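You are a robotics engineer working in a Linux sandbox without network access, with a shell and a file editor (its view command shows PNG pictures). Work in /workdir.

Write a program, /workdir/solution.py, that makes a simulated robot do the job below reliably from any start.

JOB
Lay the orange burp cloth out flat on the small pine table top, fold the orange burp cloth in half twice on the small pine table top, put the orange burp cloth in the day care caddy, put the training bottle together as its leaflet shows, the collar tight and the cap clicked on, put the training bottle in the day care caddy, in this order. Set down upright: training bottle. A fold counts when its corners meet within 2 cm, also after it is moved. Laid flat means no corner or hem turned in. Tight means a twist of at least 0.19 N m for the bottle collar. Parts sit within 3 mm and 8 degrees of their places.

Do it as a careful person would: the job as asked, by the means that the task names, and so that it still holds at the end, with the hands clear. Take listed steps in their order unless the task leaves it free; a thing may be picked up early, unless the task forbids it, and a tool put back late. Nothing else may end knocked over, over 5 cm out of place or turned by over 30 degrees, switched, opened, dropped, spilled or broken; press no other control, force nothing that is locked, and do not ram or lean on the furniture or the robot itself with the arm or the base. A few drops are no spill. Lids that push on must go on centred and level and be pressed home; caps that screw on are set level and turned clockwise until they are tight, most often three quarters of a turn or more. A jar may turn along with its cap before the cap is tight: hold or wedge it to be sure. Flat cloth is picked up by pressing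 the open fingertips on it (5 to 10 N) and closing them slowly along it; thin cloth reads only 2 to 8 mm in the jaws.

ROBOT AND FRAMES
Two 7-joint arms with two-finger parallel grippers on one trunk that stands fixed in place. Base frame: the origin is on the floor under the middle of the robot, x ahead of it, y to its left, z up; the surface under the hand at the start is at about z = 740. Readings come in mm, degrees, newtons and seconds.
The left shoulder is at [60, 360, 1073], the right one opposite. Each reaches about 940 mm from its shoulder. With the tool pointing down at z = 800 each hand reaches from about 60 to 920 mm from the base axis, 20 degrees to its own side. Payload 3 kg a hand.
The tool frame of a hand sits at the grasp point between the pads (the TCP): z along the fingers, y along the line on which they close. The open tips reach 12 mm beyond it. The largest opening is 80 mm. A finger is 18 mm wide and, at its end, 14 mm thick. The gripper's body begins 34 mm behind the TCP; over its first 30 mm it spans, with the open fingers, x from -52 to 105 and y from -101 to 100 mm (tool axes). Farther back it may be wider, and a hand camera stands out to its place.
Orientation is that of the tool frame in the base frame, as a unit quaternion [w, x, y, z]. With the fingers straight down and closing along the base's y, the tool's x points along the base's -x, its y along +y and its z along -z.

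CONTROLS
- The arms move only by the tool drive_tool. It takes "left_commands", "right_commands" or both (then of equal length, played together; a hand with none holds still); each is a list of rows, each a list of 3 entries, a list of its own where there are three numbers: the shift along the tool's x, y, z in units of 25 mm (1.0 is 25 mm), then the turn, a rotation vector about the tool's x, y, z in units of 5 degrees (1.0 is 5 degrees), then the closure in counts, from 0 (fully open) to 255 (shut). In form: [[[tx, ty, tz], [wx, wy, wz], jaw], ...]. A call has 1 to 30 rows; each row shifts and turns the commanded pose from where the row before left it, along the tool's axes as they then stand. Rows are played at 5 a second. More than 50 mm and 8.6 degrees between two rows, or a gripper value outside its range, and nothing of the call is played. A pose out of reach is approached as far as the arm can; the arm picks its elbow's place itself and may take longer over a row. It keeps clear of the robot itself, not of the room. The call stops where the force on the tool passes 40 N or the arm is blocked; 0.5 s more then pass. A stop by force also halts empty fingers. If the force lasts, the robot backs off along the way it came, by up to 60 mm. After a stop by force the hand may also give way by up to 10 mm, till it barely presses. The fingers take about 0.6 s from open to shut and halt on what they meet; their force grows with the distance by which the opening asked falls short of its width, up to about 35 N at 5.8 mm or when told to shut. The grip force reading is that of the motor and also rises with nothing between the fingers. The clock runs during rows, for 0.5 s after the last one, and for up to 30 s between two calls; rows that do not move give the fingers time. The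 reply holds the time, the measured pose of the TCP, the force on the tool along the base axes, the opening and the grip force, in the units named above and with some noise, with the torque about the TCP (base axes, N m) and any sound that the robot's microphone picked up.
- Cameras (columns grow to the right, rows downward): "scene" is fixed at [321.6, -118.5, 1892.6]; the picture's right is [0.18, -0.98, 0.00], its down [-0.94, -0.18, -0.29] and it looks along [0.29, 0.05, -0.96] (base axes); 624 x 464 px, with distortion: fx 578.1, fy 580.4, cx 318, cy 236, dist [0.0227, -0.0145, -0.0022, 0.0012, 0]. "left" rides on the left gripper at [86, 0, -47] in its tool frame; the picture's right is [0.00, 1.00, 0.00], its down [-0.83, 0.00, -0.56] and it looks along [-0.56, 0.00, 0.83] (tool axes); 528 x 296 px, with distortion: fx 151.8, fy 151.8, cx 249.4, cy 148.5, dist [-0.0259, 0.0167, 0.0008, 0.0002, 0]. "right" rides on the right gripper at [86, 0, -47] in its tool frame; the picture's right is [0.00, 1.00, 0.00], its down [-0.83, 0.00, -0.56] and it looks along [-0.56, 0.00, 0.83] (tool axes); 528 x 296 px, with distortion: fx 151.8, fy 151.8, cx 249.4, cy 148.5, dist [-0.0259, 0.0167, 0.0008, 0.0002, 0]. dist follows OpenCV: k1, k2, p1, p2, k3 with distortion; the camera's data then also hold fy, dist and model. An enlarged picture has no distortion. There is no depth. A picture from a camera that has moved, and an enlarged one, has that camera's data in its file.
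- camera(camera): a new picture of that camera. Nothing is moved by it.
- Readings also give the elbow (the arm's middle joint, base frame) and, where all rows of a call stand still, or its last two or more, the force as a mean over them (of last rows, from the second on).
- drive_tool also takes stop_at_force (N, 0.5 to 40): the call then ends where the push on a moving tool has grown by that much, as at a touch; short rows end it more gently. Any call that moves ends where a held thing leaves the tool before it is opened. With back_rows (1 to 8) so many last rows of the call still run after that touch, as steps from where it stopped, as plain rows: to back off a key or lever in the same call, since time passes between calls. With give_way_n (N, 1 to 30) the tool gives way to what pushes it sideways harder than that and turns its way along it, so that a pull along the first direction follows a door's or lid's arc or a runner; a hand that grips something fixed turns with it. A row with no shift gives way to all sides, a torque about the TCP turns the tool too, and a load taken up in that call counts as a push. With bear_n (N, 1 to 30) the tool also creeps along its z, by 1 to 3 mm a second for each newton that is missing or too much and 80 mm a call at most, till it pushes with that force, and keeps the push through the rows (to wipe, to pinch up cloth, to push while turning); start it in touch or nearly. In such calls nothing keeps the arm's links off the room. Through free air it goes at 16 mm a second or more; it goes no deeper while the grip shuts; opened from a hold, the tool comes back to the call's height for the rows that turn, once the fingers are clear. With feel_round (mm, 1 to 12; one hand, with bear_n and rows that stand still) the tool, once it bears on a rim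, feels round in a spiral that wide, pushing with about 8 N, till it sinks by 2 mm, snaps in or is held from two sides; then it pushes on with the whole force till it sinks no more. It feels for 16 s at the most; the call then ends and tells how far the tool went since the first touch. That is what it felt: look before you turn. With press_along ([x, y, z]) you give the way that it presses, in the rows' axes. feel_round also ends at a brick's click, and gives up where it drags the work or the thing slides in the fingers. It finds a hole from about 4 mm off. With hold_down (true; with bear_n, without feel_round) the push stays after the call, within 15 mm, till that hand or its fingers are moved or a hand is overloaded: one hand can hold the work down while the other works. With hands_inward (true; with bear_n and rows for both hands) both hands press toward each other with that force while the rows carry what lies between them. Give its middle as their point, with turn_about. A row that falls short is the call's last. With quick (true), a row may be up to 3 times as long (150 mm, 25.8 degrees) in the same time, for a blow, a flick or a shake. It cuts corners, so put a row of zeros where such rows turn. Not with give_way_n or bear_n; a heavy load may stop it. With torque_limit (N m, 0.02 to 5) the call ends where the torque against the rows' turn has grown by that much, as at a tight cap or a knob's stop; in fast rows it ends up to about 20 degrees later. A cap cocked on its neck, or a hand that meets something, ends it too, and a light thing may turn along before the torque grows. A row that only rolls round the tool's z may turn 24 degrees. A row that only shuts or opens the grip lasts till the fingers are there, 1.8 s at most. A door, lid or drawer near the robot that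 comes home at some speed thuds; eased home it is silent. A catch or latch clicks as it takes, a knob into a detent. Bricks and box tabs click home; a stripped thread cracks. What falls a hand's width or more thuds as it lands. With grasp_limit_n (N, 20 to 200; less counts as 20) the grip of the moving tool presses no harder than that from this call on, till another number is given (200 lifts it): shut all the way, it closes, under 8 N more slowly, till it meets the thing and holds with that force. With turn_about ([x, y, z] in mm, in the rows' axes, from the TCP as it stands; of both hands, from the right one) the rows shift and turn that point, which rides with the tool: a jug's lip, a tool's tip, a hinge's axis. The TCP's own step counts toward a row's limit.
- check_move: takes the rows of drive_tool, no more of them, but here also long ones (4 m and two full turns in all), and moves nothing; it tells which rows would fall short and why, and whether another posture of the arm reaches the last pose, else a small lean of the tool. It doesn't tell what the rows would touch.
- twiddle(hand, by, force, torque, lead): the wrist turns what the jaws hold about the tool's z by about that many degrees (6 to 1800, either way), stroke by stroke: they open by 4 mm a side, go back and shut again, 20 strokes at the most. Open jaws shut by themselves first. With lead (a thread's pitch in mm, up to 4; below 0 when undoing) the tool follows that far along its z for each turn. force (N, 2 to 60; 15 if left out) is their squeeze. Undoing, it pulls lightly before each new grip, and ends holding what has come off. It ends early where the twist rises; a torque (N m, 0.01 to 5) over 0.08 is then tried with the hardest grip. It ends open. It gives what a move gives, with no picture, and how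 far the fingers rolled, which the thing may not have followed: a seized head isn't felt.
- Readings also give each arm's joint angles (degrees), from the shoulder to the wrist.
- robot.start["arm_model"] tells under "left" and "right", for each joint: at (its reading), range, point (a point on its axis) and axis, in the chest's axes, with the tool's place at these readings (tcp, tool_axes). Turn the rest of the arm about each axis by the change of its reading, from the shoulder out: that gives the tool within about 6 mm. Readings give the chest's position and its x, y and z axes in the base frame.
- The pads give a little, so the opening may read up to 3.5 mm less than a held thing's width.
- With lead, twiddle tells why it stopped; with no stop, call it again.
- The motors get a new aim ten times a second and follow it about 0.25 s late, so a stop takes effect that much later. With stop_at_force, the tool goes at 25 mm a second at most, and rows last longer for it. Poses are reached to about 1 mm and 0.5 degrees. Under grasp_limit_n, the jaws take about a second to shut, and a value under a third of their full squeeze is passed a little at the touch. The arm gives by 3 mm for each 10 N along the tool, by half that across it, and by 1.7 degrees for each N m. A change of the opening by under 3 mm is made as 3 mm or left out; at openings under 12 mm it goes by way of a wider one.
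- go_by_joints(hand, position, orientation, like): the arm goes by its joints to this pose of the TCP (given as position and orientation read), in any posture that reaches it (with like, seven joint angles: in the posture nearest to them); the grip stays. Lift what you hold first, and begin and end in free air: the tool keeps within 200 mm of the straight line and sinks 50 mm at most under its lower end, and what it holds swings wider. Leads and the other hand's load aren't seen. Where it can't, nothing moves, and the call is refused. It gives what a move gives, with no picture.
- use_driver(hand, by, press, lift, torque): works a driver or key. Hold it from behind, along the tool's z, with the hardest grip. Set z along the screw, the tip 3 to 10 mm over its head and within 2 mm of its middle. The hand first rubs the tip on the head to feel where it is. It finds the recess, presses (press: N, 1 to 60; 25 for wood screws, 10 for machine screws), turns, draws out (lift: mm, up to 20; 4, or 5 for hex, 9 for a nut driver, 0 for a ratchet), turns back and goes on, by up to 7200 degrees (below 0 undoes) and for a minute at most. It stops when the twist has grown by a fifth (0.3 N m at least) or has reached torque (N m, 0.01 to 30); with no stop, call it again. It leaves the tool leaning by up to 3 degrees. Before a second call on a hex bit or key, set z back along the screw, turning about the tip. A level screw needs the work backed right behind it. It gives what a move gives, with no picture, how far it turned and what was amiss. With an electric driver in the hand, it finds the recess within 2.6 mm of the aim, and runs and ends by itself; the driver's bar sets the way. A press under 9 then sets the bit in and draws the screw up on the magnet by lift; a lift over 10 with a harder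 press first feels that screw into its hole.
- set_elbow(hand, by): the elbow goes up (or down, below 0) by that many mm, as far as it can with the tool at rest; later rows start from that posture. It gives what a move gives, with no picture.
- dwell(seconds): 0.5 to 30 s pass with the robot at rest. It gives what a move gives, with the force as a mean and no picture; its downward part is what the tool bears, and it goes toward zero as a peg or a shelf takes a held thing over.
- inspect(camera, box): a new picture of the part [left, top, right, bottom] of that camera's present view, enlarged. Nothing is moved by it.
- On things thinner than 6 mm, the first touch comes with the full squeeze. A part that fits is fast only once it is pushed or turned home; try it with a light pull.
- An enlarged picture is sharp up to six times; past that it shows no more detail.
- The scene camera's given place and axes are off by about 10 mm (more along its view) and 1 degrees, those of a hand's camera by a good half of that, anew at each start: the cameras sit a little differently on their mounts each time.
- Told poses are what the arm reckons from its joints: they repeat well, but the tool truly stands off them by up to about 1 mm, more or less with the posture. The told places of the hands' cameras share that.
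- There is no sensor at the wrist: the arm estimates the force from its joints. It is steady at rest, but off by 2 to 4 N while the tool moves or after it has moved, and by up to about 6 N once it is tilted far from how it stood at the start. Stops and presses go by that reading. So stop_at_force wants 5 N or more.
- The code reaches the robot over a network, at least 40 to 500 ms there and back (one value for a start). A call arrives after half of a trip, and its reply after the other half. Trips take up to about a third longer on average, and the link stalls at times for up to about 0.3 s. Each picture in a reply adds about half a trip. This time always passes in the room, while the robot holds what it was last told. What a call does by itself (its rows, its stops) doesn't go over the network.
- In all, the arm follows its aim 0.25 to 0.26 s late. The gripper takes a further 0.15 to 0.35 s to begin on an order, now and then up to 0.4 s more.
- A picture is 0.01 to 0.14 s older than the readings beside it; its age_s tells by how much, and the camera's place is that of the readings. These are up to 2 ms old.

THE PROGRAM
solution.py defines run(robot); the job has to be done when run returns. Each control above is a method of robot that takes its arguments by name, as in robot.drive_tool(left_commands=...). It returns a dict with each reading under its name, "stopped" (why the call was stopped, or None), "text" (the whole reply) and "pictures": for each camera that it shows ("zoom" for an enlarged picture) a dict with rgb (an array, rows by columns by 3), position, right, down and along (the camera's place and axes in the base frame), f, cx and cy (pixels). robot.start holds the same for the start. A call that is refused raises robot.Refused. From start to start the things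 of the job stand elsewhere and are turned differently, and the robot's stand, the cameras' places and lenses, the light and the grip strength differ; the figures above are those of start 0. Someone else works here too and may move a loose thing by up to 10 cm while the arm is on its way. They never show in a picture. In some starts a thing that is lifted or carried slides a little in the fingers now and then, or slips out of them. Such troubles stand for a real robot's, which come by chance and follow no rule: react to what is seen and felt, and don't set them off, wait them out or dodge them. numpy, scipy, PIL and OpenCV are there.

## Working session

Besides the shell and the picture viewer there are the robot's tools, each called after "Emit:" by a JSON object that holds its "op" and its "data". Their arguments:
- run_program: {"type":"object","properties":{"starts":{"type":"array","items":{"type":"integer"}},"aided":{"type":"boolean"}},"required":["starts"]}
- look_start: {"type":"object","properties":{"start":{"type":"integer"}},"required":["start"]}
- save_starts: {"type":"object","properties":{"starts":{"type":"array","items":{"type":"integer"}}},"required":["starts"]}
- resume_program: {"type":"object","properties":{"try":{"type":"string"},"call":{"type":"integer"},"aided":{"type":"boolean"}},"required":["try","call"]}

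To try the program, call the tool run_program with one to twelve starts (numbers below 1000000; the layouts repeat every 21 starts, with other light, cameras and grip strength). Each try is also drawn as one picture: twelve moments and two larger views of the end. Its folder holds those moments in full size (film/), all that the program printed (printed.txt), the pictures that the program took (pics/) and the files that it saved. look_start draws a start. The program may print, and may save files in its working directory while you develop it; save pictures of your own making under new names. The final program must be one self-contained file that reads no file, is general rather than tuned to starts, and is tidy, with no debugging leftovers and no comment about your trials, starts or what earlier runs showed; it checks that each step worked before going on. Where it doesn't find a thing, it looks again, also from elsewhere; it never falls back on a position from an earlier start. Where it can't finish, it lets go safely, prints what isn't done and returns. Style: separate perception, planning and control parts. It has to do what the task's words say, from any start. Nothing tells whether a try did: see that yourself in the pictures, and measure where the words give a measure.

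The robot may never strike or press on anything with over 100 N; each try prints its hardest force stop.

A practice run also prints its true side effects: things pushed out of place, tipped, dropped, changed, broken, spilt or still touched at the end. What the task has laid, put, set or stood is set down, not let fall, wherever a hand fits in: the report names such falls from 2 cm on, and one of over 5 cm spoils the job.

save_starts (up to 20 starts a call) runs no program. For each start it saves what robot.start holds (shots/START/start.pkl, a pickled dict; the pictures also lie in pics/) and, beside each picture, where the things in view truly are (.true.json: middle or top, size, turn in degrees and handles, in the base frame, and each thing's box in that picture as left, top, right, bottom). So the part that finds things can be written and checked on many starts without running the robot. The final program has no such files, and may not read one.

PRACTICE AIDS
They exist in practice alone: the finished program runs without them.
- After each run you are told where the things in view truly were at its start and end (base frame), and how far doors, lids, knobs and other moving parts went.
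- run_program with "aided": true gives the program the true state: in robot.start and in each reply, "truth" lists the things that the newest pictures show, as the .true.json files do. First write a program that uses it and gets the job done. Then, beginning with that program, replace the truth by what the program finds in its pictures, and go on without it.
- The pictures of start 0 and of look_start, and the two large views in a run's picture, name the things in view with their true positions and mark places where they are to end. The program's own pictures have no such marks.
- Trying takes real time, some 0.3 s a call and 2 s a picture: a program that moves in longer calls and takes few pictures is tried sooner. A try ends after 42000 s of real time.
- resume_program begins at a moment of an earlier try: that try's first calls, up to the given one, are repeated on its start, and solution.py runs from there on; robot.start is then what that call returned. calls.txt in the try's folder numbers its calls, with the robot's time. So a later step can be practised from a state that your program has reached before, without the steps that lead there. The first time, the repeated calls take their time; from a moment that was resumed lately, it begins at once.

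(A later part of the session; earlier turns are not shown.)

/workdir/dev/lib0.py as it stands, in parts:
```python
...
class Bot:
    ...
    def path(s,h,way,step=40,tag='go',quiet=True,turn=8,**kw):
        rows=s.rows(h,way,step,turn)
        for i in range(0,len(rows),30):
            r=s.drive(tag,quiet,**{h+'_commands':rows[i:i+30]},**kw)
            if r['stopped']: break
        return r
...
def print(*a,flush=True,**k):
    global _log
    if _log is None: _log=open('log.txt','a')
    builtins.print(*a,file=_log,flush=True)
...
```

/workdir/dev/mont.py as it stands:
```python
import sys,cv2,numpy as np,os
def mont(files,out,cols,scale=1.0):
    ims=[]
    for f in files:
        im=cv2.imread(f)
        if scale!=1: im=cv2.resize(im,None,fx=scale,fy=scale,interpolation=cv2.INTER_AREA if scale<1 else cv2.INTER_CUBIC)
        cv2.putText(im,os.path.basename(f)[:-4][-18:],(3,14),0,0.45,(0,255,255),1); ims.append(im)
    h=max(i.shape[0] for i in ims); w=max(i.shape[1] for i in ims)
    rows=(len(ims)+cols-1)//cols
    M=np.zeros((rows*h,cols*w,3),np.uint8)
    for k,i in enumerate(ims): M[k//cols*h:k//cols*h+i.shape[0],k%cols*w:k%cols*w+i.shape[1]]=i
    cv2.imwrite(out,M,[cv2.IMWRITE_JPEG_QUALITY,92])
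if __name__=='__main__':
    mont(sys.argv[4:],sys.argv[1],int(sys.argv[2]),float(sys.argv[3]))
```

```bash
cd /workdir && cat > dev/cl.sh <<'EOF'
#!/bin/bash
grep -v '^#' /workdir/runs/$1/calls.log | sed -n "$2p" | sed -E "s/drive_tool +//; s/\"(left|right) joints allow a turn about the tool's z of: //g; s/the commanded pose is now the measured one//; s/, / /g" | cut -c1-${W:-260}
EOF
chmod +x dev/cl.sh; W=400 dev/cl.sh 090_start18 87,91; W=400 dev/cl.sh 090_start18 285,289;  echo; dev/cl.sh 090_start13 141,147; echo; W=400 dev/cl.sh 090_start8 46,55; ls runs/090_start13/pics | grep png | tail -5;  ls runs/090_start8/pics | grep png | tail -3
```

```text
87 119.6 l[4] [486.9 8.8 765.1] F[0.2 0.6 0.6] Tz0.18 w0.0 g0.1 r[4] [340.0 -147.0 764.3] F[1.2 0.2 0.5] Tz0.04 w0.0 g24.5 [[300.0 0.0]" [30.0 -360.0]"]
88 122.2 {'stop_at_force': 5.0} r[18] [340.7 -147.0 753.7] F[0.3 -0.5 0.5] Tz-0.02 w0.0 g24.5 [[30.0 -360.0]" 'stopped in row 10 (right hand): the force on the tool changed by as much as was ']
89 124.9 {'stop_at_force': 5.0} l[19] [486.9 8.8 754.0] F[-0.1 0.3 0.9] Tz0.11 w0.0 g0.0 [[300.0 0.0]" 'stopped in row 10 (left hand): the force on the tool changed by as much as was a']
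90 126.3 {'bear_n': 5} l[2] [487.5 8.7 753.9] F[-0.1 0.4 1.2] Tz0.28 w0.0 g0.1 r[2] [340.3 -146.9 755.0] F[1.0 0.5 0.1] Tz0.05 w0.0 g24.9 [[300.0 0.0]" [30.0 -20.0]" 'stopped in row 2 (right hand): the force on the tool passed its limit at 55 N (t']
91 132.8 {'bear_n': 5} l[29] [631.8 100.1 753.5] F[-2.2 0.4 4.9] Tz0.39 w0.0 g0.0 r[29] [392.8 -226.5 753.6] F[-0.8 3.9 5.2] Tz0.08 w0.0 g24.3 [[300.0 -40.0]" [60.0 -360.0]"]
285 510.1 l[4] [605.4 104.8 764.1] F[0.3 -0.3 3.0] Tz0.43 w0.0 g26.8 r[4] [388.7 -217.6 764.4] F[-1.2 -0.7 1.2] Tz0.18 w0.0 g26.6 [[360.0 -40.0]" [50.0 -360.0]"]
286 512.6 {'stop_at_force': 5.0} r[18] [388.4 -217.6 753.5] F[-0.1 -0.2 0.4] Tz0.16 w0.0 g26.8 [[60.0 -360.0]" 'stopped in row 9 (right hand): the force on the tool changed by as much as was a']
287 515.1 {'stop_at_force': 5.0} l[18] [605.9 104.8 753.6] F[-0.5 0.7 2.2] Tz0.32 w0.0 g27.4 [[360.0 -40.0]" 'stopped in row 9 (left hand): the force on the tool changed by as much as was as']
288 516.9 {'bear_n': 5} l[2] [606.0 104.7 753.6] F[-0.5 -0.1 1.2] Tz0.13 w0.0 g27.4 r[2] [388.4 -217.5 753.8] F[-1.7 -1.6 -1.6] Tz0.04 w0.0 g26.7 [[360.0 -40.0]" [60.0 -360.0]" 'stopped in row 2 (right hand): the force on the tool passed its limit at 71 N (t']
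289 518.5 {'bear_n': 5} l[5] [631.6 100.8 753.8] F[-3.1 0.4 3.3] Tz0.31 w0.0 g27.1 r[5] [393.9 -225.7 753.6] F[-4.4 1.8 15.0] Tz0.12 w0.0 g27.2 [[350.0 -40.0]" [60.0 -360.0]"]

141 244.4 l[1] [400.1 380.2 1090.0] F[-1.7 -0.3 1.3] Tz0.18 w48.4 g0.0 [[170.0 -270.0]"]
142 246.5 r[7] [536.3 -181.6 1108.1] F[-2.5 -0.4 -1.4] Tz0.0 w79.4 g0.0 [[10.0 -350.0]"]
143 249.8 r[13] [638.0 -39.0 1107.6] F[-1.8 -2.1 1.0] Tz-0.14 w79.4 g0.0 [[100.0 -240.0]"]
144 250.7 r[1] [637.7 -39.3 1107.1] F[-2.1 -1.6 0.3] Tz-0.11 w79.4 g0.0 [[100.0 -240.0]"]
145 None camera {'camera': 'right'} 
146 None inspect {'camera': 'right' 'box': [144 24 372 151]} 
147 254.5 r[13] [443.2 -157.7 1105.0] F[-1.8 -1.1 -0.5] Tz0.02 w0.0 g18.0 [[10.0 -360.0]" 'the right forearm leant on something up to 15 N' 'stopped in row 13 (right hand): the arm was blocked; the commanded pose is now t']

46 66.9 r[1] [419.8 -321.0 1115.3] F[1.7 1.0 0.3] Tz0.02 w80.1 g0.1 [[260.0 -180.0]"]
47 70.2 r[13] [696.2 -149.3 1114.1] F[1.5 2.2 2.5] Tz0.08 w80.1 g0.0 [[100.0 -240.0]"]
48 71.0 r[1] [696.8 -149.6 1115.1] F[1.8 3.4 1.6] Tz0.18 w80.1 g0.1 [[100.0 -240.0]"]
49 None camera {'camera': 'right'} 
50 None inspect {'camera': 'right' 'box': [116 44 369 185]} 
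51 74.7 r[13] [667.1 -240.7 1114.7] F[1.9 1.3 2.1] Tz-0.03 w0.0 g25.6 [[20.0 -310.0]"]
52 76.7 r[7] [668.6 -240.8 851.3] F[2.6 0.8 -1.4] Tz0.1 w0.0 g26.2 [[50.0 -340.0]"]
53 81.7 l[22] [736.1 -10.3 1088.3] F[2.2 -0.8 -0.5] Tz0.05 w0.0 g26.4 ['left hand out of reach approached as far as the arm can: row 20 (row 20: the ar' [300.0 -30.0]"]
54 82.5 l[3] [736.3 -11.2 1089.2] F[-0.2 -0.1 0.4] Tz-0.03 w0.0 g26.9 ['left hand out of reach approached as far as the arm can: row 1 (row 1: the arm ' [300.0 -30.0]"]
55 83.4 l[3] [736.3 -11.2 1089.1] F[0.5 0.8 0.4] Tz-0.04 w0.0 g26.4 ['left hand out of reach approached as far as the arm can: row 1 (row 1: the arm ' [300.0 -30.0]"]
156_left.png
157_right.png
166_left.png
177_right.png
178_zoom.png
051_zoom.png
060_right.png
061_zoom.png
```

```bash
cd /workdir && python dev/mont.py /tmp/m.jpg 2 1.0 runs/090_start13/pics/166_left.png runs/088_start18/pics/156_right.png runs/090_start8/pics/060_right.png runs/090_start8/pics/061_zoom.png; ls runs/090_start13/film; python - <<'EOF'
import cv2
a=cv2.imread('/workdir/runs/090_start13/film.png'); b=cv2.imread('/workdir/runs/090_start8/film.png'); m=cv2.imread('/tmp/m.jpg')
import numpy as np
r=np.hstack([a[600:1000,50:578],b[600:1000,50:578]]); cv2.imwrite('/tmp/m.jpg',np.vstack([m,r]))
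EOF
```

```text
00_0s.png
01_19s.png
02_36s.png
03_54s.png
04_74s.png
05_90s.png
06_109s.png
07_129s.png
08_154s.png
09_183s.png
10_219s.png
11_255s.png
```

View /tmp/m.jpg

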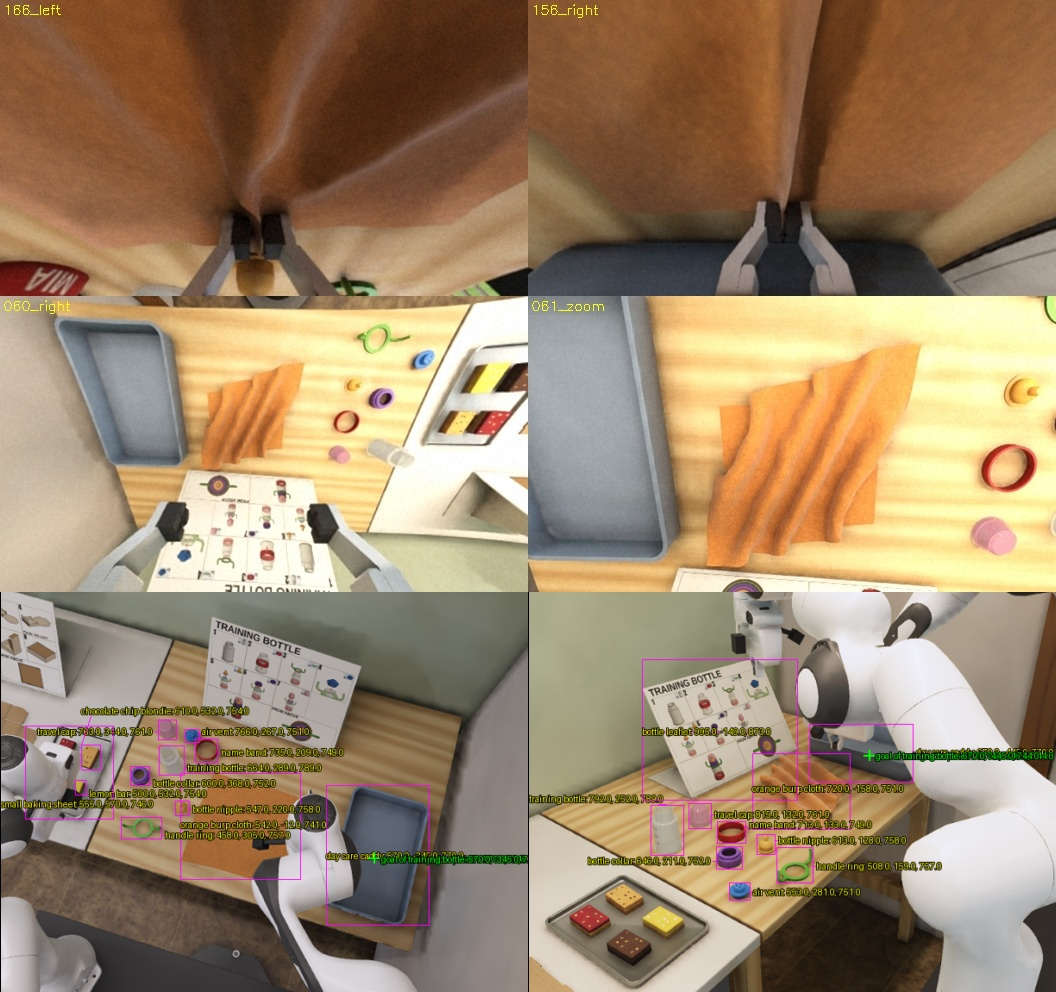

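```bash
cd /workdir && grep -l leant runs/08*/calls.log runs/090*/calls.log; python - <<'EOF'
import glob,os,sys
sys.path.insert(0,'dev')
from mont import mont
fs=[]
for r in ('090_start18','090_start2'):
    L=sorted(glob.glob(f'runs/{r}/pics/*.png'))
    for a,b,c in zip(L,L[1:],L[2:]):
        if a.endswith('left.png') and b.endswith('right.png') and c.endswith('left.png') and int(os.path.basename(a)[:3])>60: fs.append(c)
fs+=['runs/085_start18/pics/'+f for f in sorted(os.listdir('runs/085_start18/pics')) if f.endswith('left.png')][-1:]
print(fs); mont(fs,'/tmp/m.jpg',3,0.7)
EOF
dev/cl.sh 090_start13 132,134
```

```text
runs/090_start13/calls.log
['runs/090_start18/pics/164_left.png', 'runs/090_start18/pics/238_left.png', 'runs/090_start18/pics/309_left.png', 'runs/090_start18/pics/380_left.png', 'runs/090_start18/pics/449_left.png', 'runs/090_start2/pics/149_left.png', 'runs/085_start18/pics/157_left.png']
132 221.5 {'stop_at_force': 5.0} r[18] [535.6 -182.0 753.8] F[-0.4 -1.4 -0.2] Tz0.12 w48.0 g0.1 [[60.0 -360.0]" 'stopped in row 9 (right hand): the force on the tool changed by as much as was a']
133 223.2 {'bear_n': 11 'grasp_limit_n': 200} l[3] [537.5 152.8 753.3] F[-1.1 0.1 11.7] Tz0.23 w47.5 g0.0 r[3] [536.1 -181.4 753.5] F[-2.0 -2.6 9.6] Tz0.08 w48.2 g0.2 [[360.0 -60.0]" [60.0 -360.0]"]
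134 232.1 {'bear_n': 11} l[8] [536.8 152.2 753.5] F[-2.6 -1.2 11.1] Tz0.16 w6.8 g3.3 r[8] [537.2 -180.8 753.7] F[-0.9 -1.9 10.7] Tz0.11 w6.6 g4.9 [[360.0 -60.0]" [60.0 -360.0]"]
```

View /tmp/m.jpg

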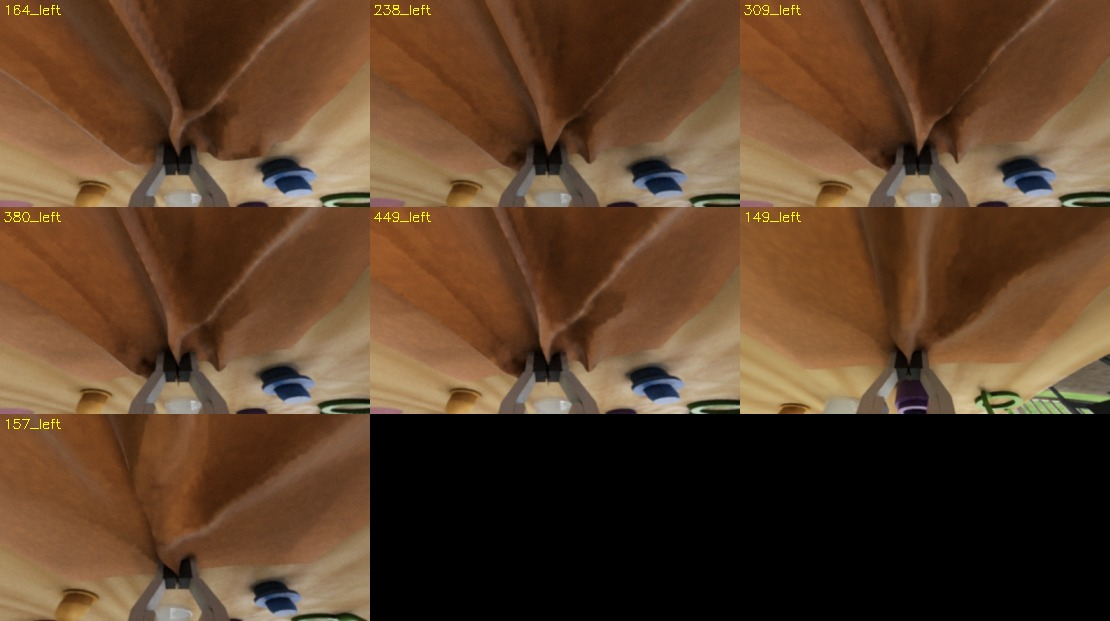

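```bash
cd /workdir && wc -l src/*.py && cat src/10_base.py src/20_control.py
```

```text
   93 src/10_base.py
   92 src/20_control.py
  214 src/30_vision.py
  250 src/40_things.py
  271 src/50_planning.py
  106 src/60_station.py
  224 src/70_cloth.py
  250 src/80_bottle.py
    5 src/90_run.py
 1505 total
"""Fold the burp cloth, assemble the training bottle and pack both into the day care caddy.

Millimetres, degrees and newtons in the base frame throughout. A hand's pose is the vector
(x, y, z, yaw, lean_x, lean_y): the fingers point down, are turned by yaw about the vertical,
and the wrist then leans toward (lean_x, lean_y) by that vector's length.
"""
from dataclasses import dataclass
from functools import cached_property
from itertools import combinations

import cv2
import numpy as np
from scipy import ndimage, optimize
from scipy.spatial.transform import Rotation

LEFT, RIGHT = "left", "right"
TABLE_Z = 740.0
TIP = 12.0
FULL_OPENING = 80.0
SHOULDER = {LEFT: np.array([60.0, 360.0, 1073.0]), RIGHT: np.array([60.0, -360.0, 1073.0])}
CAMERA_ON_TOOL = np.array([86.0, 0.0, -47.0])
CAMERA_AXES = np.array([[0.0, 1.0, 0.0], [-0.827, 0.0, -0.562], [-0.562, 0.0, 0.827]])
TCP_IN_CAMERA = np.array([0.0, 44.7, 87.2])
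PADS_IN_CAMERA, PAD_SPACING = np.array([-0.3, 42.2, 85.9]), 87.6
BEYOND_FINGERS, WHOLE_PICTURE = 0.26, 2.0


class Trouble(Exception):
    """A step did not have its intended effect."""


# ======================================================================================
# Geometry
# ======================================================================================

def unit(vector):
    return np.asarray(vector, float) / np.linalg.norm(vector)


def heading(angle):
    return np.array([np.cos(np.radians(angle)), np.sin(np.radians(angle))])


def bearing(vector):
    return np.degrees(np.arctan2(vector[1], vector[0]))


def wrap(angle, around=0.0, period=360.0):
    return (angle - around + period / 2) % period - period / 2 + around


def turned(points, angle):
    """Level points (..., 2) turned about the origin."""
    cos, sin = heading(angle)
    return np.asarray(points, float) @ np.array([[cos, sin], [-sin, cos]])


def pose(xy, z, yaw=0.0, lean=(0.0, 0.0)):
    return np.array([xy[0], xy[1], z, yaw, lean[0], lean[1]], float)


def shifted(start, dx=0.0, dy=0.0, dz=0.0):
    return start + np.array([dx, dy, dz, 0.0, 0.0, 0.0])


def leaning(lean):
    return Rotation.from_rotvec([-lean[1], lean[0], 0.0], degrees=True).as_matrix()


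def tool_axes(hand_pose):
    """The tool's x, y and z axes as columns."""
    turn = Rotation.from_euler("z", hand_pose[3], degrees=True).as_matrix()
    return leaning(hand_pose[4:6]) @ turn @ np.diag([-1.0, 1.0, -1.0])


def middle_yaw(hand, xy):
    """The middle of the wrist's range of turn when the hand is over xy."""
    return bearing(np.asarray(xy)[:2] - SHOULDER[hand][:2]) + (45.0 if hand == RIGHT else -45.0)


def pose_from_reading(hand, position, quaternion):
    axes = Rotation.from_quat(np.roll(quaternion, -1)).as_matrix()
    up = -axes[:, 2]
    lean = np.degrees(np.arctan2(np.hypot(up[0], up[1]), up[2])) * heading(bearing(up))
    yaw = bearing(-(leaning(lean).T @ axes)[:, 0])
    return pose(position, position[2], wrap(yaw, middle_yaw(hand, position)), lean)


def camera_over(target, distance, yaw, tilt):
    """The pose that puts the hand camera straight over target, the tool tilted to bring it into view."""
    result = pose(target, 0.0, yaw, tilt * heading(yaw))
    result[:3] = np.asarray(target, float) + [0.0, 0.0, distance] - tool_axes(result) @ CAMERA_ON_TOOL
    return result


# ======================================================================================
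# Control
# ======================================================================================

class Arms:
    """Drives the hands through poses and keeps the latest readings."""

    ROWS_PER_CALL = 30

    def __init__(self, robot):
        self.robot = robot
        self.readings = dict(robot.start)
        self.asked_opening = {LEFT: FULL_OPENING, RIGHT: FULL_OPENING}

    def pose(self, hand):
        return pose_from_reading(hand, self.readings[hand + "_position"], self.readings[hand + "_orientation"])

    def opening(self, hand):
        return self.readings[hand + "_width"]

    @staticmethod
    def command(shift, turn, opening):
        return [(np.asarray(shift) / 25).tolist(), (np.asarray(turn) / 5).tolist(),
                float(np.clip(255 * (1 - opening / FULL_OPENING), 0, 255))]

    def drive(self, steps, **options):
        """Plays steps, hand -> [(shift, turn, opening)] in the tool's axes; returns why it stopped, or None."""
        for first in range(0, len(next(iter(steps.values()))), self.ROWS_PER_CALL):
            commands = {}
            for hand, rows in steps.items():
                rows = rows[first:first + self.ROWS_PER_CALL]
                commands[hand + "_commands"] = [self.command(*row) for row in rows]
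                self.asked_opening[hand] = rows[-1][2]
            self.readings.update(self.robot.drive_tool(**commands, **options))
            if self.readings["stopped"]:
                return self.readings["stopped"]
        return None

    def steps_along(self, hand, track, openings=None):
        track = [self.pose(hand), *track]
        axes = [tool_axes(p) for p in track]
        return [(axes[i].T @ (track[i + 1][:3] - track[i][:3]),
                 Rotation.from_matrix(axes[i].T @ axes[i + 1]).as_rotvec(degrees=True),
                 self.asked_opening[hand] if openings is None else openings[i])
                for i in range(len(track) - 1)]

    def can_follow(self, hand, track):
        rows = [self.command(*step) for step in self.steps_along(hand, track)]
        return "fall short" not in self.robot.check_move(**{hand + "_commands": rows})["text"]

    def follow(self, tracks, openings=None, **options):
        """Plays one row for each pose of the tracks, hand -> [pose]."""
        return self.drive({hand: self.steps_along(hand, track, openings) for hand, track in tracks.items()}, **options)

    def try_move(self, ways, step=40.0, turn=8.0, rest=0, **options):
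        """Moves the hands together along straight lines through their waypoints, hand -> [pose]."""
        tracks = {hand: [self.pose(hand)] for hand in ways}
        for goals in zip(*ways.values()):
            changes = [goal - track[-1] for goal, track in zip(goals, tracks.values())]
            count = int(np.ceil(max(max(np.linalg.norm(c[:3]) / step, (abs(c[3]) + np.hypot(*c[4:])) / turn, 1)
                                    for c in changes)))
            for change, track in zip(changes, tracks.values()):
                track.extend([track[-1] + change * i / count for i in range(1, count + 1)])
        return self.follow({hand: track[1:] + track[-1:] * rest for hand, track in tracks.items()}, **options)

    def is_at(self, goals, tolerance):
        misses = [self.pose(hand) - goal for hand, goal in goals.items()]
        return all(np.linalg.norm(miss[:3]) < tolerance and np.linalg.norm(miss[3:]) < tolerance + 1 for miss in misses)

    def move_together(self, goals, step=40.0, tolerance=3.0, **options):
        """Moves the hands straight to their goals, hand -> pose; raises Trouble if they do not get there."""
        for _ in range(3):
            stopped = self.try_move({hand: [goal] for hand, goal in goals.items()}, step, **options)
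            if self.is_at(goals, tolerance):
                return
            if stopped and "reach" not in stopped:
                break
        raise Trouble(f"a hand did not get where it was sent ({stopped or 'out of reach'})")

    def move(self, hand, *way, step=40.0, **options):
        for index, goal in enumerate(way, 1):
            if index == len(way) or not self.is_at({hand: goal}, 3.0):
                self.move_together({hand: goal}, step, **options)

    def hold(self, hands, rows, **options):
        """Rows that stand still, e.g. to let a press build up."""
        return self.drive({h: [((0, 0, 0), (0, 0, 0), self.asked_opening[h])] * rows for h in hands}, **options)

    def set_opening(self, hands, opening, rows=1, **options):
        return self.drive({h: [((0, 0, 0), (0, 0, 0), opening)] * rows for h in hands}, **options)
```

```bash
cd /workdir && cat src/50_planning.py src/60_station.py
```

```text
# ======================================================================================
# Planning
# ======================================================================================

NEAREST, FARTHEST, YAW_RANGE = 225.0, 700.0, 157.0
SAFE_Z, HOVER_Z, ON_CLOTH_Z = 1090.0, 850.0, 753.0
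REST = {LEFT: pose((400, 380), SAFE_Z, -90), RIGHT: pose((420, -320), SAFE_Z, 90)}


@dataclass(frozen=True)
class Grip:
    """How a part is held: the TCP's height over its base, its width there, and the openings before and in the hold."""
    height: float
    width: float
    opening: float
    closed: float = 0.0


GRIPS = {BOTTLE: Grip(92, 41.5, 66), BAND: Grip(23, 64, 80), RING: Grip(13.5, 59, 78), VENT: Grip(27, 22, 42),
         NIPPLE: Grip(17, 27, 48, closed=27), COLLAR: Grip(22, 52.5, 72), CAP: Grip(28, 46, 66)}


def stretch(hand, hand_pose):
    """The distance from the shoulder to the wrist."""
    along = tool_axes(hand_pose)[:, 2]
    flange = hand_pose[:3] - 207 * along - SHOULDER[hand]
    return np.linalg.norm(flange - 88 * unit(flange - (flange @ along) * along))


def in_reach(hand, *poses, nearest=NEAREST):
    return all(nearest <= stretch(hand, p) <= FARTHEST and abs(p[3] - middle_yaw(hand, p)) <= YAW_RANGE + 0.1
               for p in poses)


def within_yaw_range(hand, hand_pose):
    middle = middle_yaw(hand, hand_pose)
    return pose(hand_pose, hand_pose[2], np.clip(hand_pose[3], middle - YAW_RANGE, middle + YAW_RANGE), hand_pose[4:])


def leaned_into_reach(hand, *poses):
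    """The poses with the least common lean, toward or away from the shoulder, that brings them within reach."""
    outward = unit(np.mean(poses, axis=0)[:2] - SHOULDER[hand][:2])
    poses = [within_yaw_range(hand, p) for p in poses]
    for lean in sorted(range(-24, 25, 2), key=abs):
        leaned = [p + np.r_[0, 0, 0, 0, lean * outward] for p in poses]
        if in_reach(hand, *leaned):
            return leaned
    return poses


def plan_lookout(hand, camera_xy, distance, yaw, tilt):
    """The pose for a view from straight over camera_xy, or of the same spot from as near as the arm reaches."""
    outward = unit(np.asarray(camera_xy) - SHOULDER[hand][:2])
    for offset in np.outer(sorted(range(-400, 300, 10), key=abs), outward):
        squint = np.degrees(np.arctan(offset @ heading(yaw) / distance))
        goal = within_yaw_range(hand, camera_over([*(camera_xy + offset), TABLE_Z], distance, yaw, tilt + squint))
        if NEAREST <= stretch(hand, goal) <= FARTHEST - 10:
            return goal
    raise Trouble("a place on the table is out of the cameras' reach")


def between(start, goal, step=25.0, turn=10.0):
    """Poses along the straight way from start to goal, without start."""
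    change = goal - start
    count = int(np.ceil(max(np.linalg.norm(change[:3]) / step, (abs(change[3]) + np.hypot(*change[4:])) / turn, 1)))
    return [start + change * i / count for i in range(1, count + 1)]


def hand_boxes(opening, load=None):
    """The hand, and the part that it holds, as boxes in the tool's axes: (low corner, high corner)."""
    half = opening / 2
    boxes = [((-9, -half - 14, -12), (9, half + 14, TIP)), ((-11, -half - 34, -34), (11, half + 34, -12)),
             ((-32, -101, -100), (32, 101, -34)), ((-52, -45, -100), (110, 45, -34)), ((-60, -60, -300), (60, 60, -100))]
    if load:
        boxes.append(((-load.span, -load.span, GRIPS[load].height - load.height),
                      (load.span, load.span, GRIPS[load].height)))
    return np.array(boxes, float)


def clearance(points, poses, boxes):
    """The least distance between the obstacle points and the hand's boxes at any of the poses."""
    least = np.inf
    for hand_pose in poses:
        near = points[np.linalg.norm(points[:, :2] - hand_pose[:2], axis=1) < 220]
        local = ((near - hand_pose[:3]) @ tool_axes(hand_pose))[:, None]
        gaps = np.maximum(np.maximum(boxes[:, 0] - local, local - boxes[:, 1]), 0)
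        least = min(least, np.linalg.norm(gaps, axis=2).min(initial=np.inf))
    return least


@dataclass
class Scene:
    """Where things are. places holds the parts that stand on the table, handles the bearing of the ring's handles."""
    table: Box
    caddy: Box
    leaflet: Box
    places: dict
    handles: float = 0.0
    stack_top: float = TABLE_Z + BOTTLE.height

    @property
    def front(self):
        return self.table.low[0]

    def obstacles(self, without=()):
        """Points on everything that a hand could run into."""
        line = np.linspace(-1, 1, 23)
        rim = np.concatenate([self.caddy.point(a, b) for a, b in ((line, 1), (line, -1), (1, line), (-1, line))])
        layers = [(rim, CADDY_RIM_Z), (rim, TABLE_Z + 30)]
        layers += [(self.leaflet.point(depth, line), TABLE_Z + LEAFLET_HEIGHT * (1 - abs(depth)))
                   for depth in np.linspace(-1, 0.4, 15)]
        next_door = np.c_[self.table.centre[0] + line * TABLE_SIZE[0] / 2, np.full(len(line), self.table.high[1])]
        layers += [(next_door + [0, aside], TABLE_Z + 36) for aside in (35, 70, 105)]
        layers += [(next_door[14:] + [0, 125], TABLE_Z + height) for height in range(60, 280, 40)]
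        circle = heading(np.arange(0.0, 360.0, 20.0)).T
        for part, place in self.places.items():
            if part in without:
                continue
            layers += [(place + radius * circle, TABLE_Z + height) for radius, height in part.profile]
            if part is BOTTLE:
                layers += [(place + 30 * circle, z) for z in np.linspace(TABLE_Z + 20, self.stack_top, 6)]
            if part is RING:
                layers += [(place + np.outer([-radius, radius], heading(self.handles)), TABLE_Z + height)
                           for radius, height in ((42, 6), (55, 16), (58, 34))]
        return np.concatenate([np.c_[xy, np.full(len(xy), z)] for xy, z in layers])


def plan_route(scene, start, goal, boxes, without=()):
    """Waypoints up, across and down: as low as is clear, if need be by way of the lane before the leaflet."""
    points, lane = scene.obstacles(without), scene.leaflet.low[0] - 130
    lowest = max(start[2], goal[2])
    for z in [*np.arange(lowest, SAFE_Z, 20.0), max(lowest, SAFE_Z)]:
        first, last = (pose(p, z, p[3], p[4:]) for p in (start, goal))
        detour = [shifted(p, dx=min(0.0, lane - p[0])) for p in (first, last)]
        for way in ([first, last], [first, *detour, last]):
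            if clearance(points, [p for a, b in zip(way, way[1:]) for p in between(a, b)], boxes) > 10:
                return [*way, goal]
    return [first, last, goal]


def gripping(place, z, yaw, pitch):
    """A pose whose wrist leans about the jaw axis only, so that an upright part stays upright at any yaw."""
    return pose(place, z, yaw, pitch * heading(yaw))


def plan_grasp(scene, hand, part, place, near_yaw, pitches=(0, 7, -7, 14, -14, 20, -20), handles=None):
    """The pose in which to take a part from place, or to leave it there, and its clearance; None if out of reach."""
    points, boxes = scene.obstacles([part]), hand_boxes(GRIPS[part].opening)
    z, options = TABLE_Z + GRIPS[part].height, []
    for pitch in pitches:
        for yaw in middle_yaw(hand, place) + np.arange(-150.0, 151.0, 10.0):
            grasp = gripping(place, z + 0.15 * abs(pitch), yaw, pitch)
            askew = 0.0 if handles is None else abs(wrap(yaw - handles, period=180.0))
            if askew <= 35 and in_reach(hand, grasp, shifted(grasp, dz=100), nearest=190.0):
                room = clearance(points, [grasp, shifted(grasp, dz=40)], boxes)
                cost = -min(room, 8) * 3 - min(room, 25) + abs(pitch) + 0.02 * abs(yaw - near_yaw) + 0.1 * askew
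                options.append((cost, grasp, room))
        if options and pitch == 0 and min(options, key=lambda option: option[0])[2] > 8:
            break
    return min(options, key=lambda option: option[0])[1:] if options else None


def plan_flat_cloth(scene):
    """Where the cloth is to lie flat: square to the table, between the caddy, the leaflet and the front edge."""
    x = min(max(540.0, scene.front + 170), scene.leaflet.low[0] - CLOTH_SIZE[0] / 2 - 30)
    return Box(np.array([x, scene.caddy.high[1] + 42 + CLOTH_SIZE[1] / 2]), CLOTH_SIZE)


def cloth_zone_gap(scene, part, places):
    """How far a part at these places stays clear of all that the cloth and the hands sweep while folding."""
    flat = plan_flat_cloth(scene)
    low, high = np.array([scene.front - 100, flat.low[1]]), flat.high + 14
    return Box((low + high) / 2, high - low).distance(places) - (90.0 if part is BOTTLE else part.span + 4)


def free_places(scene, part):
    """Places on the left half of the table with the room that a part would have there."""
    grid = Grid(scene.table.low + [45, 420], scene.table.high - [100, 40], 10.0)
    places = grid.xy.reshape(-1, 2)
    room = scene.leaflet.distance(places) - 110
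    for other, place in scene.places.items():
        if other is not part:
            room = np.minimum(room, np.linalg.norm(places - place, axis=1) - other.span - part.span
                              - (30 if BOTTLE in (part, other) else 0))
    distance = np.linalg.norm(places - SHOULDER[LEFT][:2], axis=1)
    easy = (distance > 315) & (distance < 760)
    return places[easy], room[easy]


def plan_parking(scene, part, keep_cloth_zone=True):
    """A free place for a part, near to where it stands."""
    places, room = free_places(scene, part)
    if keep_cloth_zone:
        room = np.where(cloth_zone_gap(scene, part, places) > 5, room, -np.inf)
    way = np.linalg.norm(places - scene.places[part], axis=1)
    best = np.argmax(np.minimum(room, 40) - 0.04 * way)
    if room[best] < 5:
        raise Trouble(f"there is no room to set the {part.name} aside")
    return places[best]


def plan_bench(scene):
    """Where the bottle is put together: clear of everything and within easy reach of both hands."""
    places, room = free_places(scene, BOTTLE)
    wanted = np.array([max(scene.front + 110, 460.0), 0.0])
    return places[np.argmax(np.minimum(room, 70) - 0.2 * np.linalg.norm(places - wanted, axis=1))]


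def plan_corner_pull(scene, cloth, flat, corners):
    """For each hand, where its shut fingertips press on its corner and where they slide it; corners: hand -> index."""
    points, boxes, ways = scene.obstacles(), hand_boxes(0.0), {}
    for hand, index in corners.items():
        opposite = (index + 2) % 4
        inward, goal_inward = (unit(c[opposite] - c[index]) for c in (cloth.corners, flat.corners))
        yaw = 90.0 if hand == LEFT else -90.0
        for inset in range(28, 90, 4):
            way = [within_yaw_range(hand, pose(cloth.corners[index] + inset * inward, ON_CLOTH_Z, yaw)),
                   within_yaw_range(hand, pose(flat.corners[index] + inset * goal_inward, ON_CLOTH_Z, yaw))]
            if clearance(points, [way[0], *between(*way)], boxes) > 3:
                break
        else:
            raise Trouble("there is no room for the hand at a corner of the cloth")
        ways[hand] = way
    return ways


def plan_first_fold(cloth):
    """For each hand, the pinch on the cloth's middle line, then the way that lays both halves down together."""
    middles = {RIGHT: cloth.corners[:2].mean(0), LEFT: cloth.corners[2:].mean(0)}
    across = unit(middles[LEFT] - middles[RIGHT])
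    along, ways = turned(across, -90.0), {}
    for hand, side in ((LEFT, 1), (RIGHT, -1)):
        pinch = middles[hand] - 4 * along - 16 * side * across
        stations = ((0, 0), (0, 135), (-130, 135), (-130, 118), (-80, 98), (30, 30), (70, 11), (100, 19))
        way = [pose(pinch + ahead * along, ON_CLOTH_Z + up, bearing(along) + 90 * side) for ahead, up in stations]
        yaw = min((within_yaw_range(hand, p)[3] for p in way), key=abs)
        ways[hand] = [pose(p, p[2], yaw) for p in way]
    return ways


def scooping(tip, roll, opening=0.0):
    """The pose, jaws along x and wrist leaning back by roll, that has the near finger's inner tip at tip."""
    result = pose(tip, tip[2], 90.0, (-roll, 0.0))
    result[:3] += tool_axes(result) @ [0.0, -opening / 2, -TIP]
    return result


def plan_scoop(front, y, roll):
    """Places for the near fingertip: down before the table, in under the overhanging hems, up onto the top."""
    depth = FULL_OPENING * np.sin(np.radians(roll)) - 5
    stations = ((-39, 80), (-39, 0), (-35, -0.55 * depth), (-23, -0.83 * depth), (-4.5, -depth), (-1.5, -5), (1.5, 4),
                (7.5, 5))
    return [np.array([front + ahead, y, TABLE_Z + up]) for ahead, up in stations]


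def plan_second_fold(held, goal):
    """The way on which the scooped hems roll over from the fingertips' place held to goal."""
    return [scooping(held + [15, 0, 31], 10), scooping(held + [60, 0, 52], -8), scooping(held + [130, 0, 52], -15),
            scooping(goal + [-50, 0, 23], 0), scooping(goal, 0)]


def plan_laying_in(caddy, hanging):
    """The way that lays the cloth, which hangs that far from the fingertips, along the far half of the caddy."""
    first = CADDY_SIZE[0] / 2 - CADDY_WALL - 30
    last = first - hanging - 15
    stations = ((first, 254), (first, hanging + 8), (first - 25, hanging - 15), (last + 20, 46), (last, 14),
                (last - 40, 14))
    return [pose(caddy.centre + turned([along, 16.0], caddy.yaw), CADDY_FLOOR_Z + up + TIP, 90 + caddy.yaw)
            for along, up in stations]


# ======================================================================================
# The job: looking around and moving about
# ======================================================================================

class Station:
    """The robot at its table, with what it knows of the scene."""

    def __init__(self, robot):
        self.arms = Arms(robot)
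        self.eyes = Eyes(robot, self.arms)
        self.scene = None
        self.load = {LEFT: None, RIGHT: None}

    def travel(self, hand, goal, opening=None, step=40.0):
        load = self.load[hand]
        widest = max(self.arms.opening(hand), opening or 0.0)
        route = plan_route(self.scene, self.arms.pose(hand), goal, hand_boxes(widest, load), [load])
        if opening is not None:
            self.arms.asked_opening[hand] = opening
        self.arms.move(hand, *route, step=step)

    def rest(self, *hands):
        for hand in hands:
            if np.linalg.norm(self.arms.pose(hand) - REST[hand]) > 10:
                self.travel(hand, REST[hand])

    def look_down(self, hand, camera_xy, distance, yaw, tilt, *window):
        self.travel(hand, plan_lookout(hand, camera_xy, distance, yaw, tilt), FULL_OPENING)
        return self.eyes.look(hand, *window)

    def calibrate(self):
        """Learns both hand cameras; returns the views taken for that."""
        hands, pictures = {LEFT: 210.0, RIGHT: -190.0}, {LEFT: [], RIGHT: []}
        self.arms.move_together({hand: pose(self.arms.pose(hand), SAFE_Z) for hand in hands})
        for yaw, tilt in ((0, 22), (-55, 22), (0, 0), (55, 22)):
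            self.arms.move_together({hand: camera_over([470.0, y, TABLE_Z], 390.0, yaw, tilt)
                                     for hand, y in hands.items()}, rest=1)
            for hand in hands:
                pictures[hand].append(self.eyes.picture(hand))
        return [view for hand in hands for view in self.eyes.calibrate(hand, pictures[hand])]

    def survey(self):
        views = self.calibrate()
        self.arms.move(LEFT, REST[LEFT])
        table = self.search("table", find_table, views, [(540, -100), (400, 0)], 390.0, 15.0)
        x, y = max(table.low[0] + 130, 440.0), table.centre[1]
        leaflet = self.search("leaflet", lambda seen: find_leaflet(seen[-1:], table), [],
                              [(x, y), (x + 60, y + 60), (x, y - 80)], 390.0, 0.0)
        self.scene = Scene(table, Box(table.centre, np.zeros(2)), leaflet, {})
        self.locate_caddy()
        self.rest(RIGHT)
        self.locate_parts(PARTS)

    def search(self, name, finder, views, lookouts, distance, tilt):
        """Runs finder on the views at hand, then with more that the right hand takes from high up."""
        for lookout in [None] * bool(views) + lookouts:
            if lookout is not None:
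                self.arms.try_move({RIGHT: [camera_over([*lookout, TABLE_Z], distance, 0.0, tilt)]}, rest=1)
                views = views + [self.eyes.look(RIGHT)]
            found = finder(views)
            if found is not None:
                return found
        raise Trouble(f"the {name} was not found")

    def locate_caddy(self):
        table = self.scene.table
        for along, across in ((200, 170), (140, 260), (260, 240)):
            view = self.look_down(RIGHT, np.maximum(table.low + [along, across], [480, -420]), 390.0, 0.0, 22.0)
            caddy = find_caddy([view], table)
            if caddy is not None:
                self.scene.caddy = caddy
                return
        raise Trouble("the caddy was not found")

    def locate_parts(self, parts):
        """Finds upright parts on the table with the left hand's camera, from more sides while one is missing."""
        table, missing = self.scene.table, list(parts)
        low, high = table.low + [0, 250], table.high + [-60, 10]
        for lookouts in (((170, -170), (340, -170)), ((120, -20), (400, -40)), ((150, -400), (300, -380))):
            views = [self.look_down(LEFT, (table.low[0] + along, table.high[1] + across), 400.0, -90.0, 20.0,
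                                    (table.low[0] + along, table.high[1] + across - 40), np.array([280, 210]))
                     for along, across in lookouts]
            for part in list(missing):
                place, score = find_part(views, part, low, high)
                if score > 0.25:
                    self.scene.places[part] = place
                    missing.remove(part)
                    if part is RING:
                        self.scene.handles = find_handles(views, place)
            if not missing:
                return
        raise Trouble(f"the {missing[0].name} was not found standing on the table")

    def touch_down(self, hand, lowest, force=5.0, step=1.5):
        """Lowers a hand till it touches something or its TCP is at lowest; returns whether it touched."""
        here = self.arms.pose(hand)
        goal = pose(here, lowest, here[3], here[4:])
        return self.arms.try_move({hand: [goal]}, step=step, stop_at_force=force) is not None

    def lift(self, hands, by, step=30.0):
        """Takes the push off slowly, then goes straight up."""
        poses = {hand: self.arms.pose(hand) for hand in hands}
        self.arms.try_move({hand: [shifted(p, dz=10)] for hand, p in poses.items()}, step=5.0)
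        self.arms.try_move({hand: [shifted(p, dz=by)] for hand, p in poses.items()}, step=step)
```

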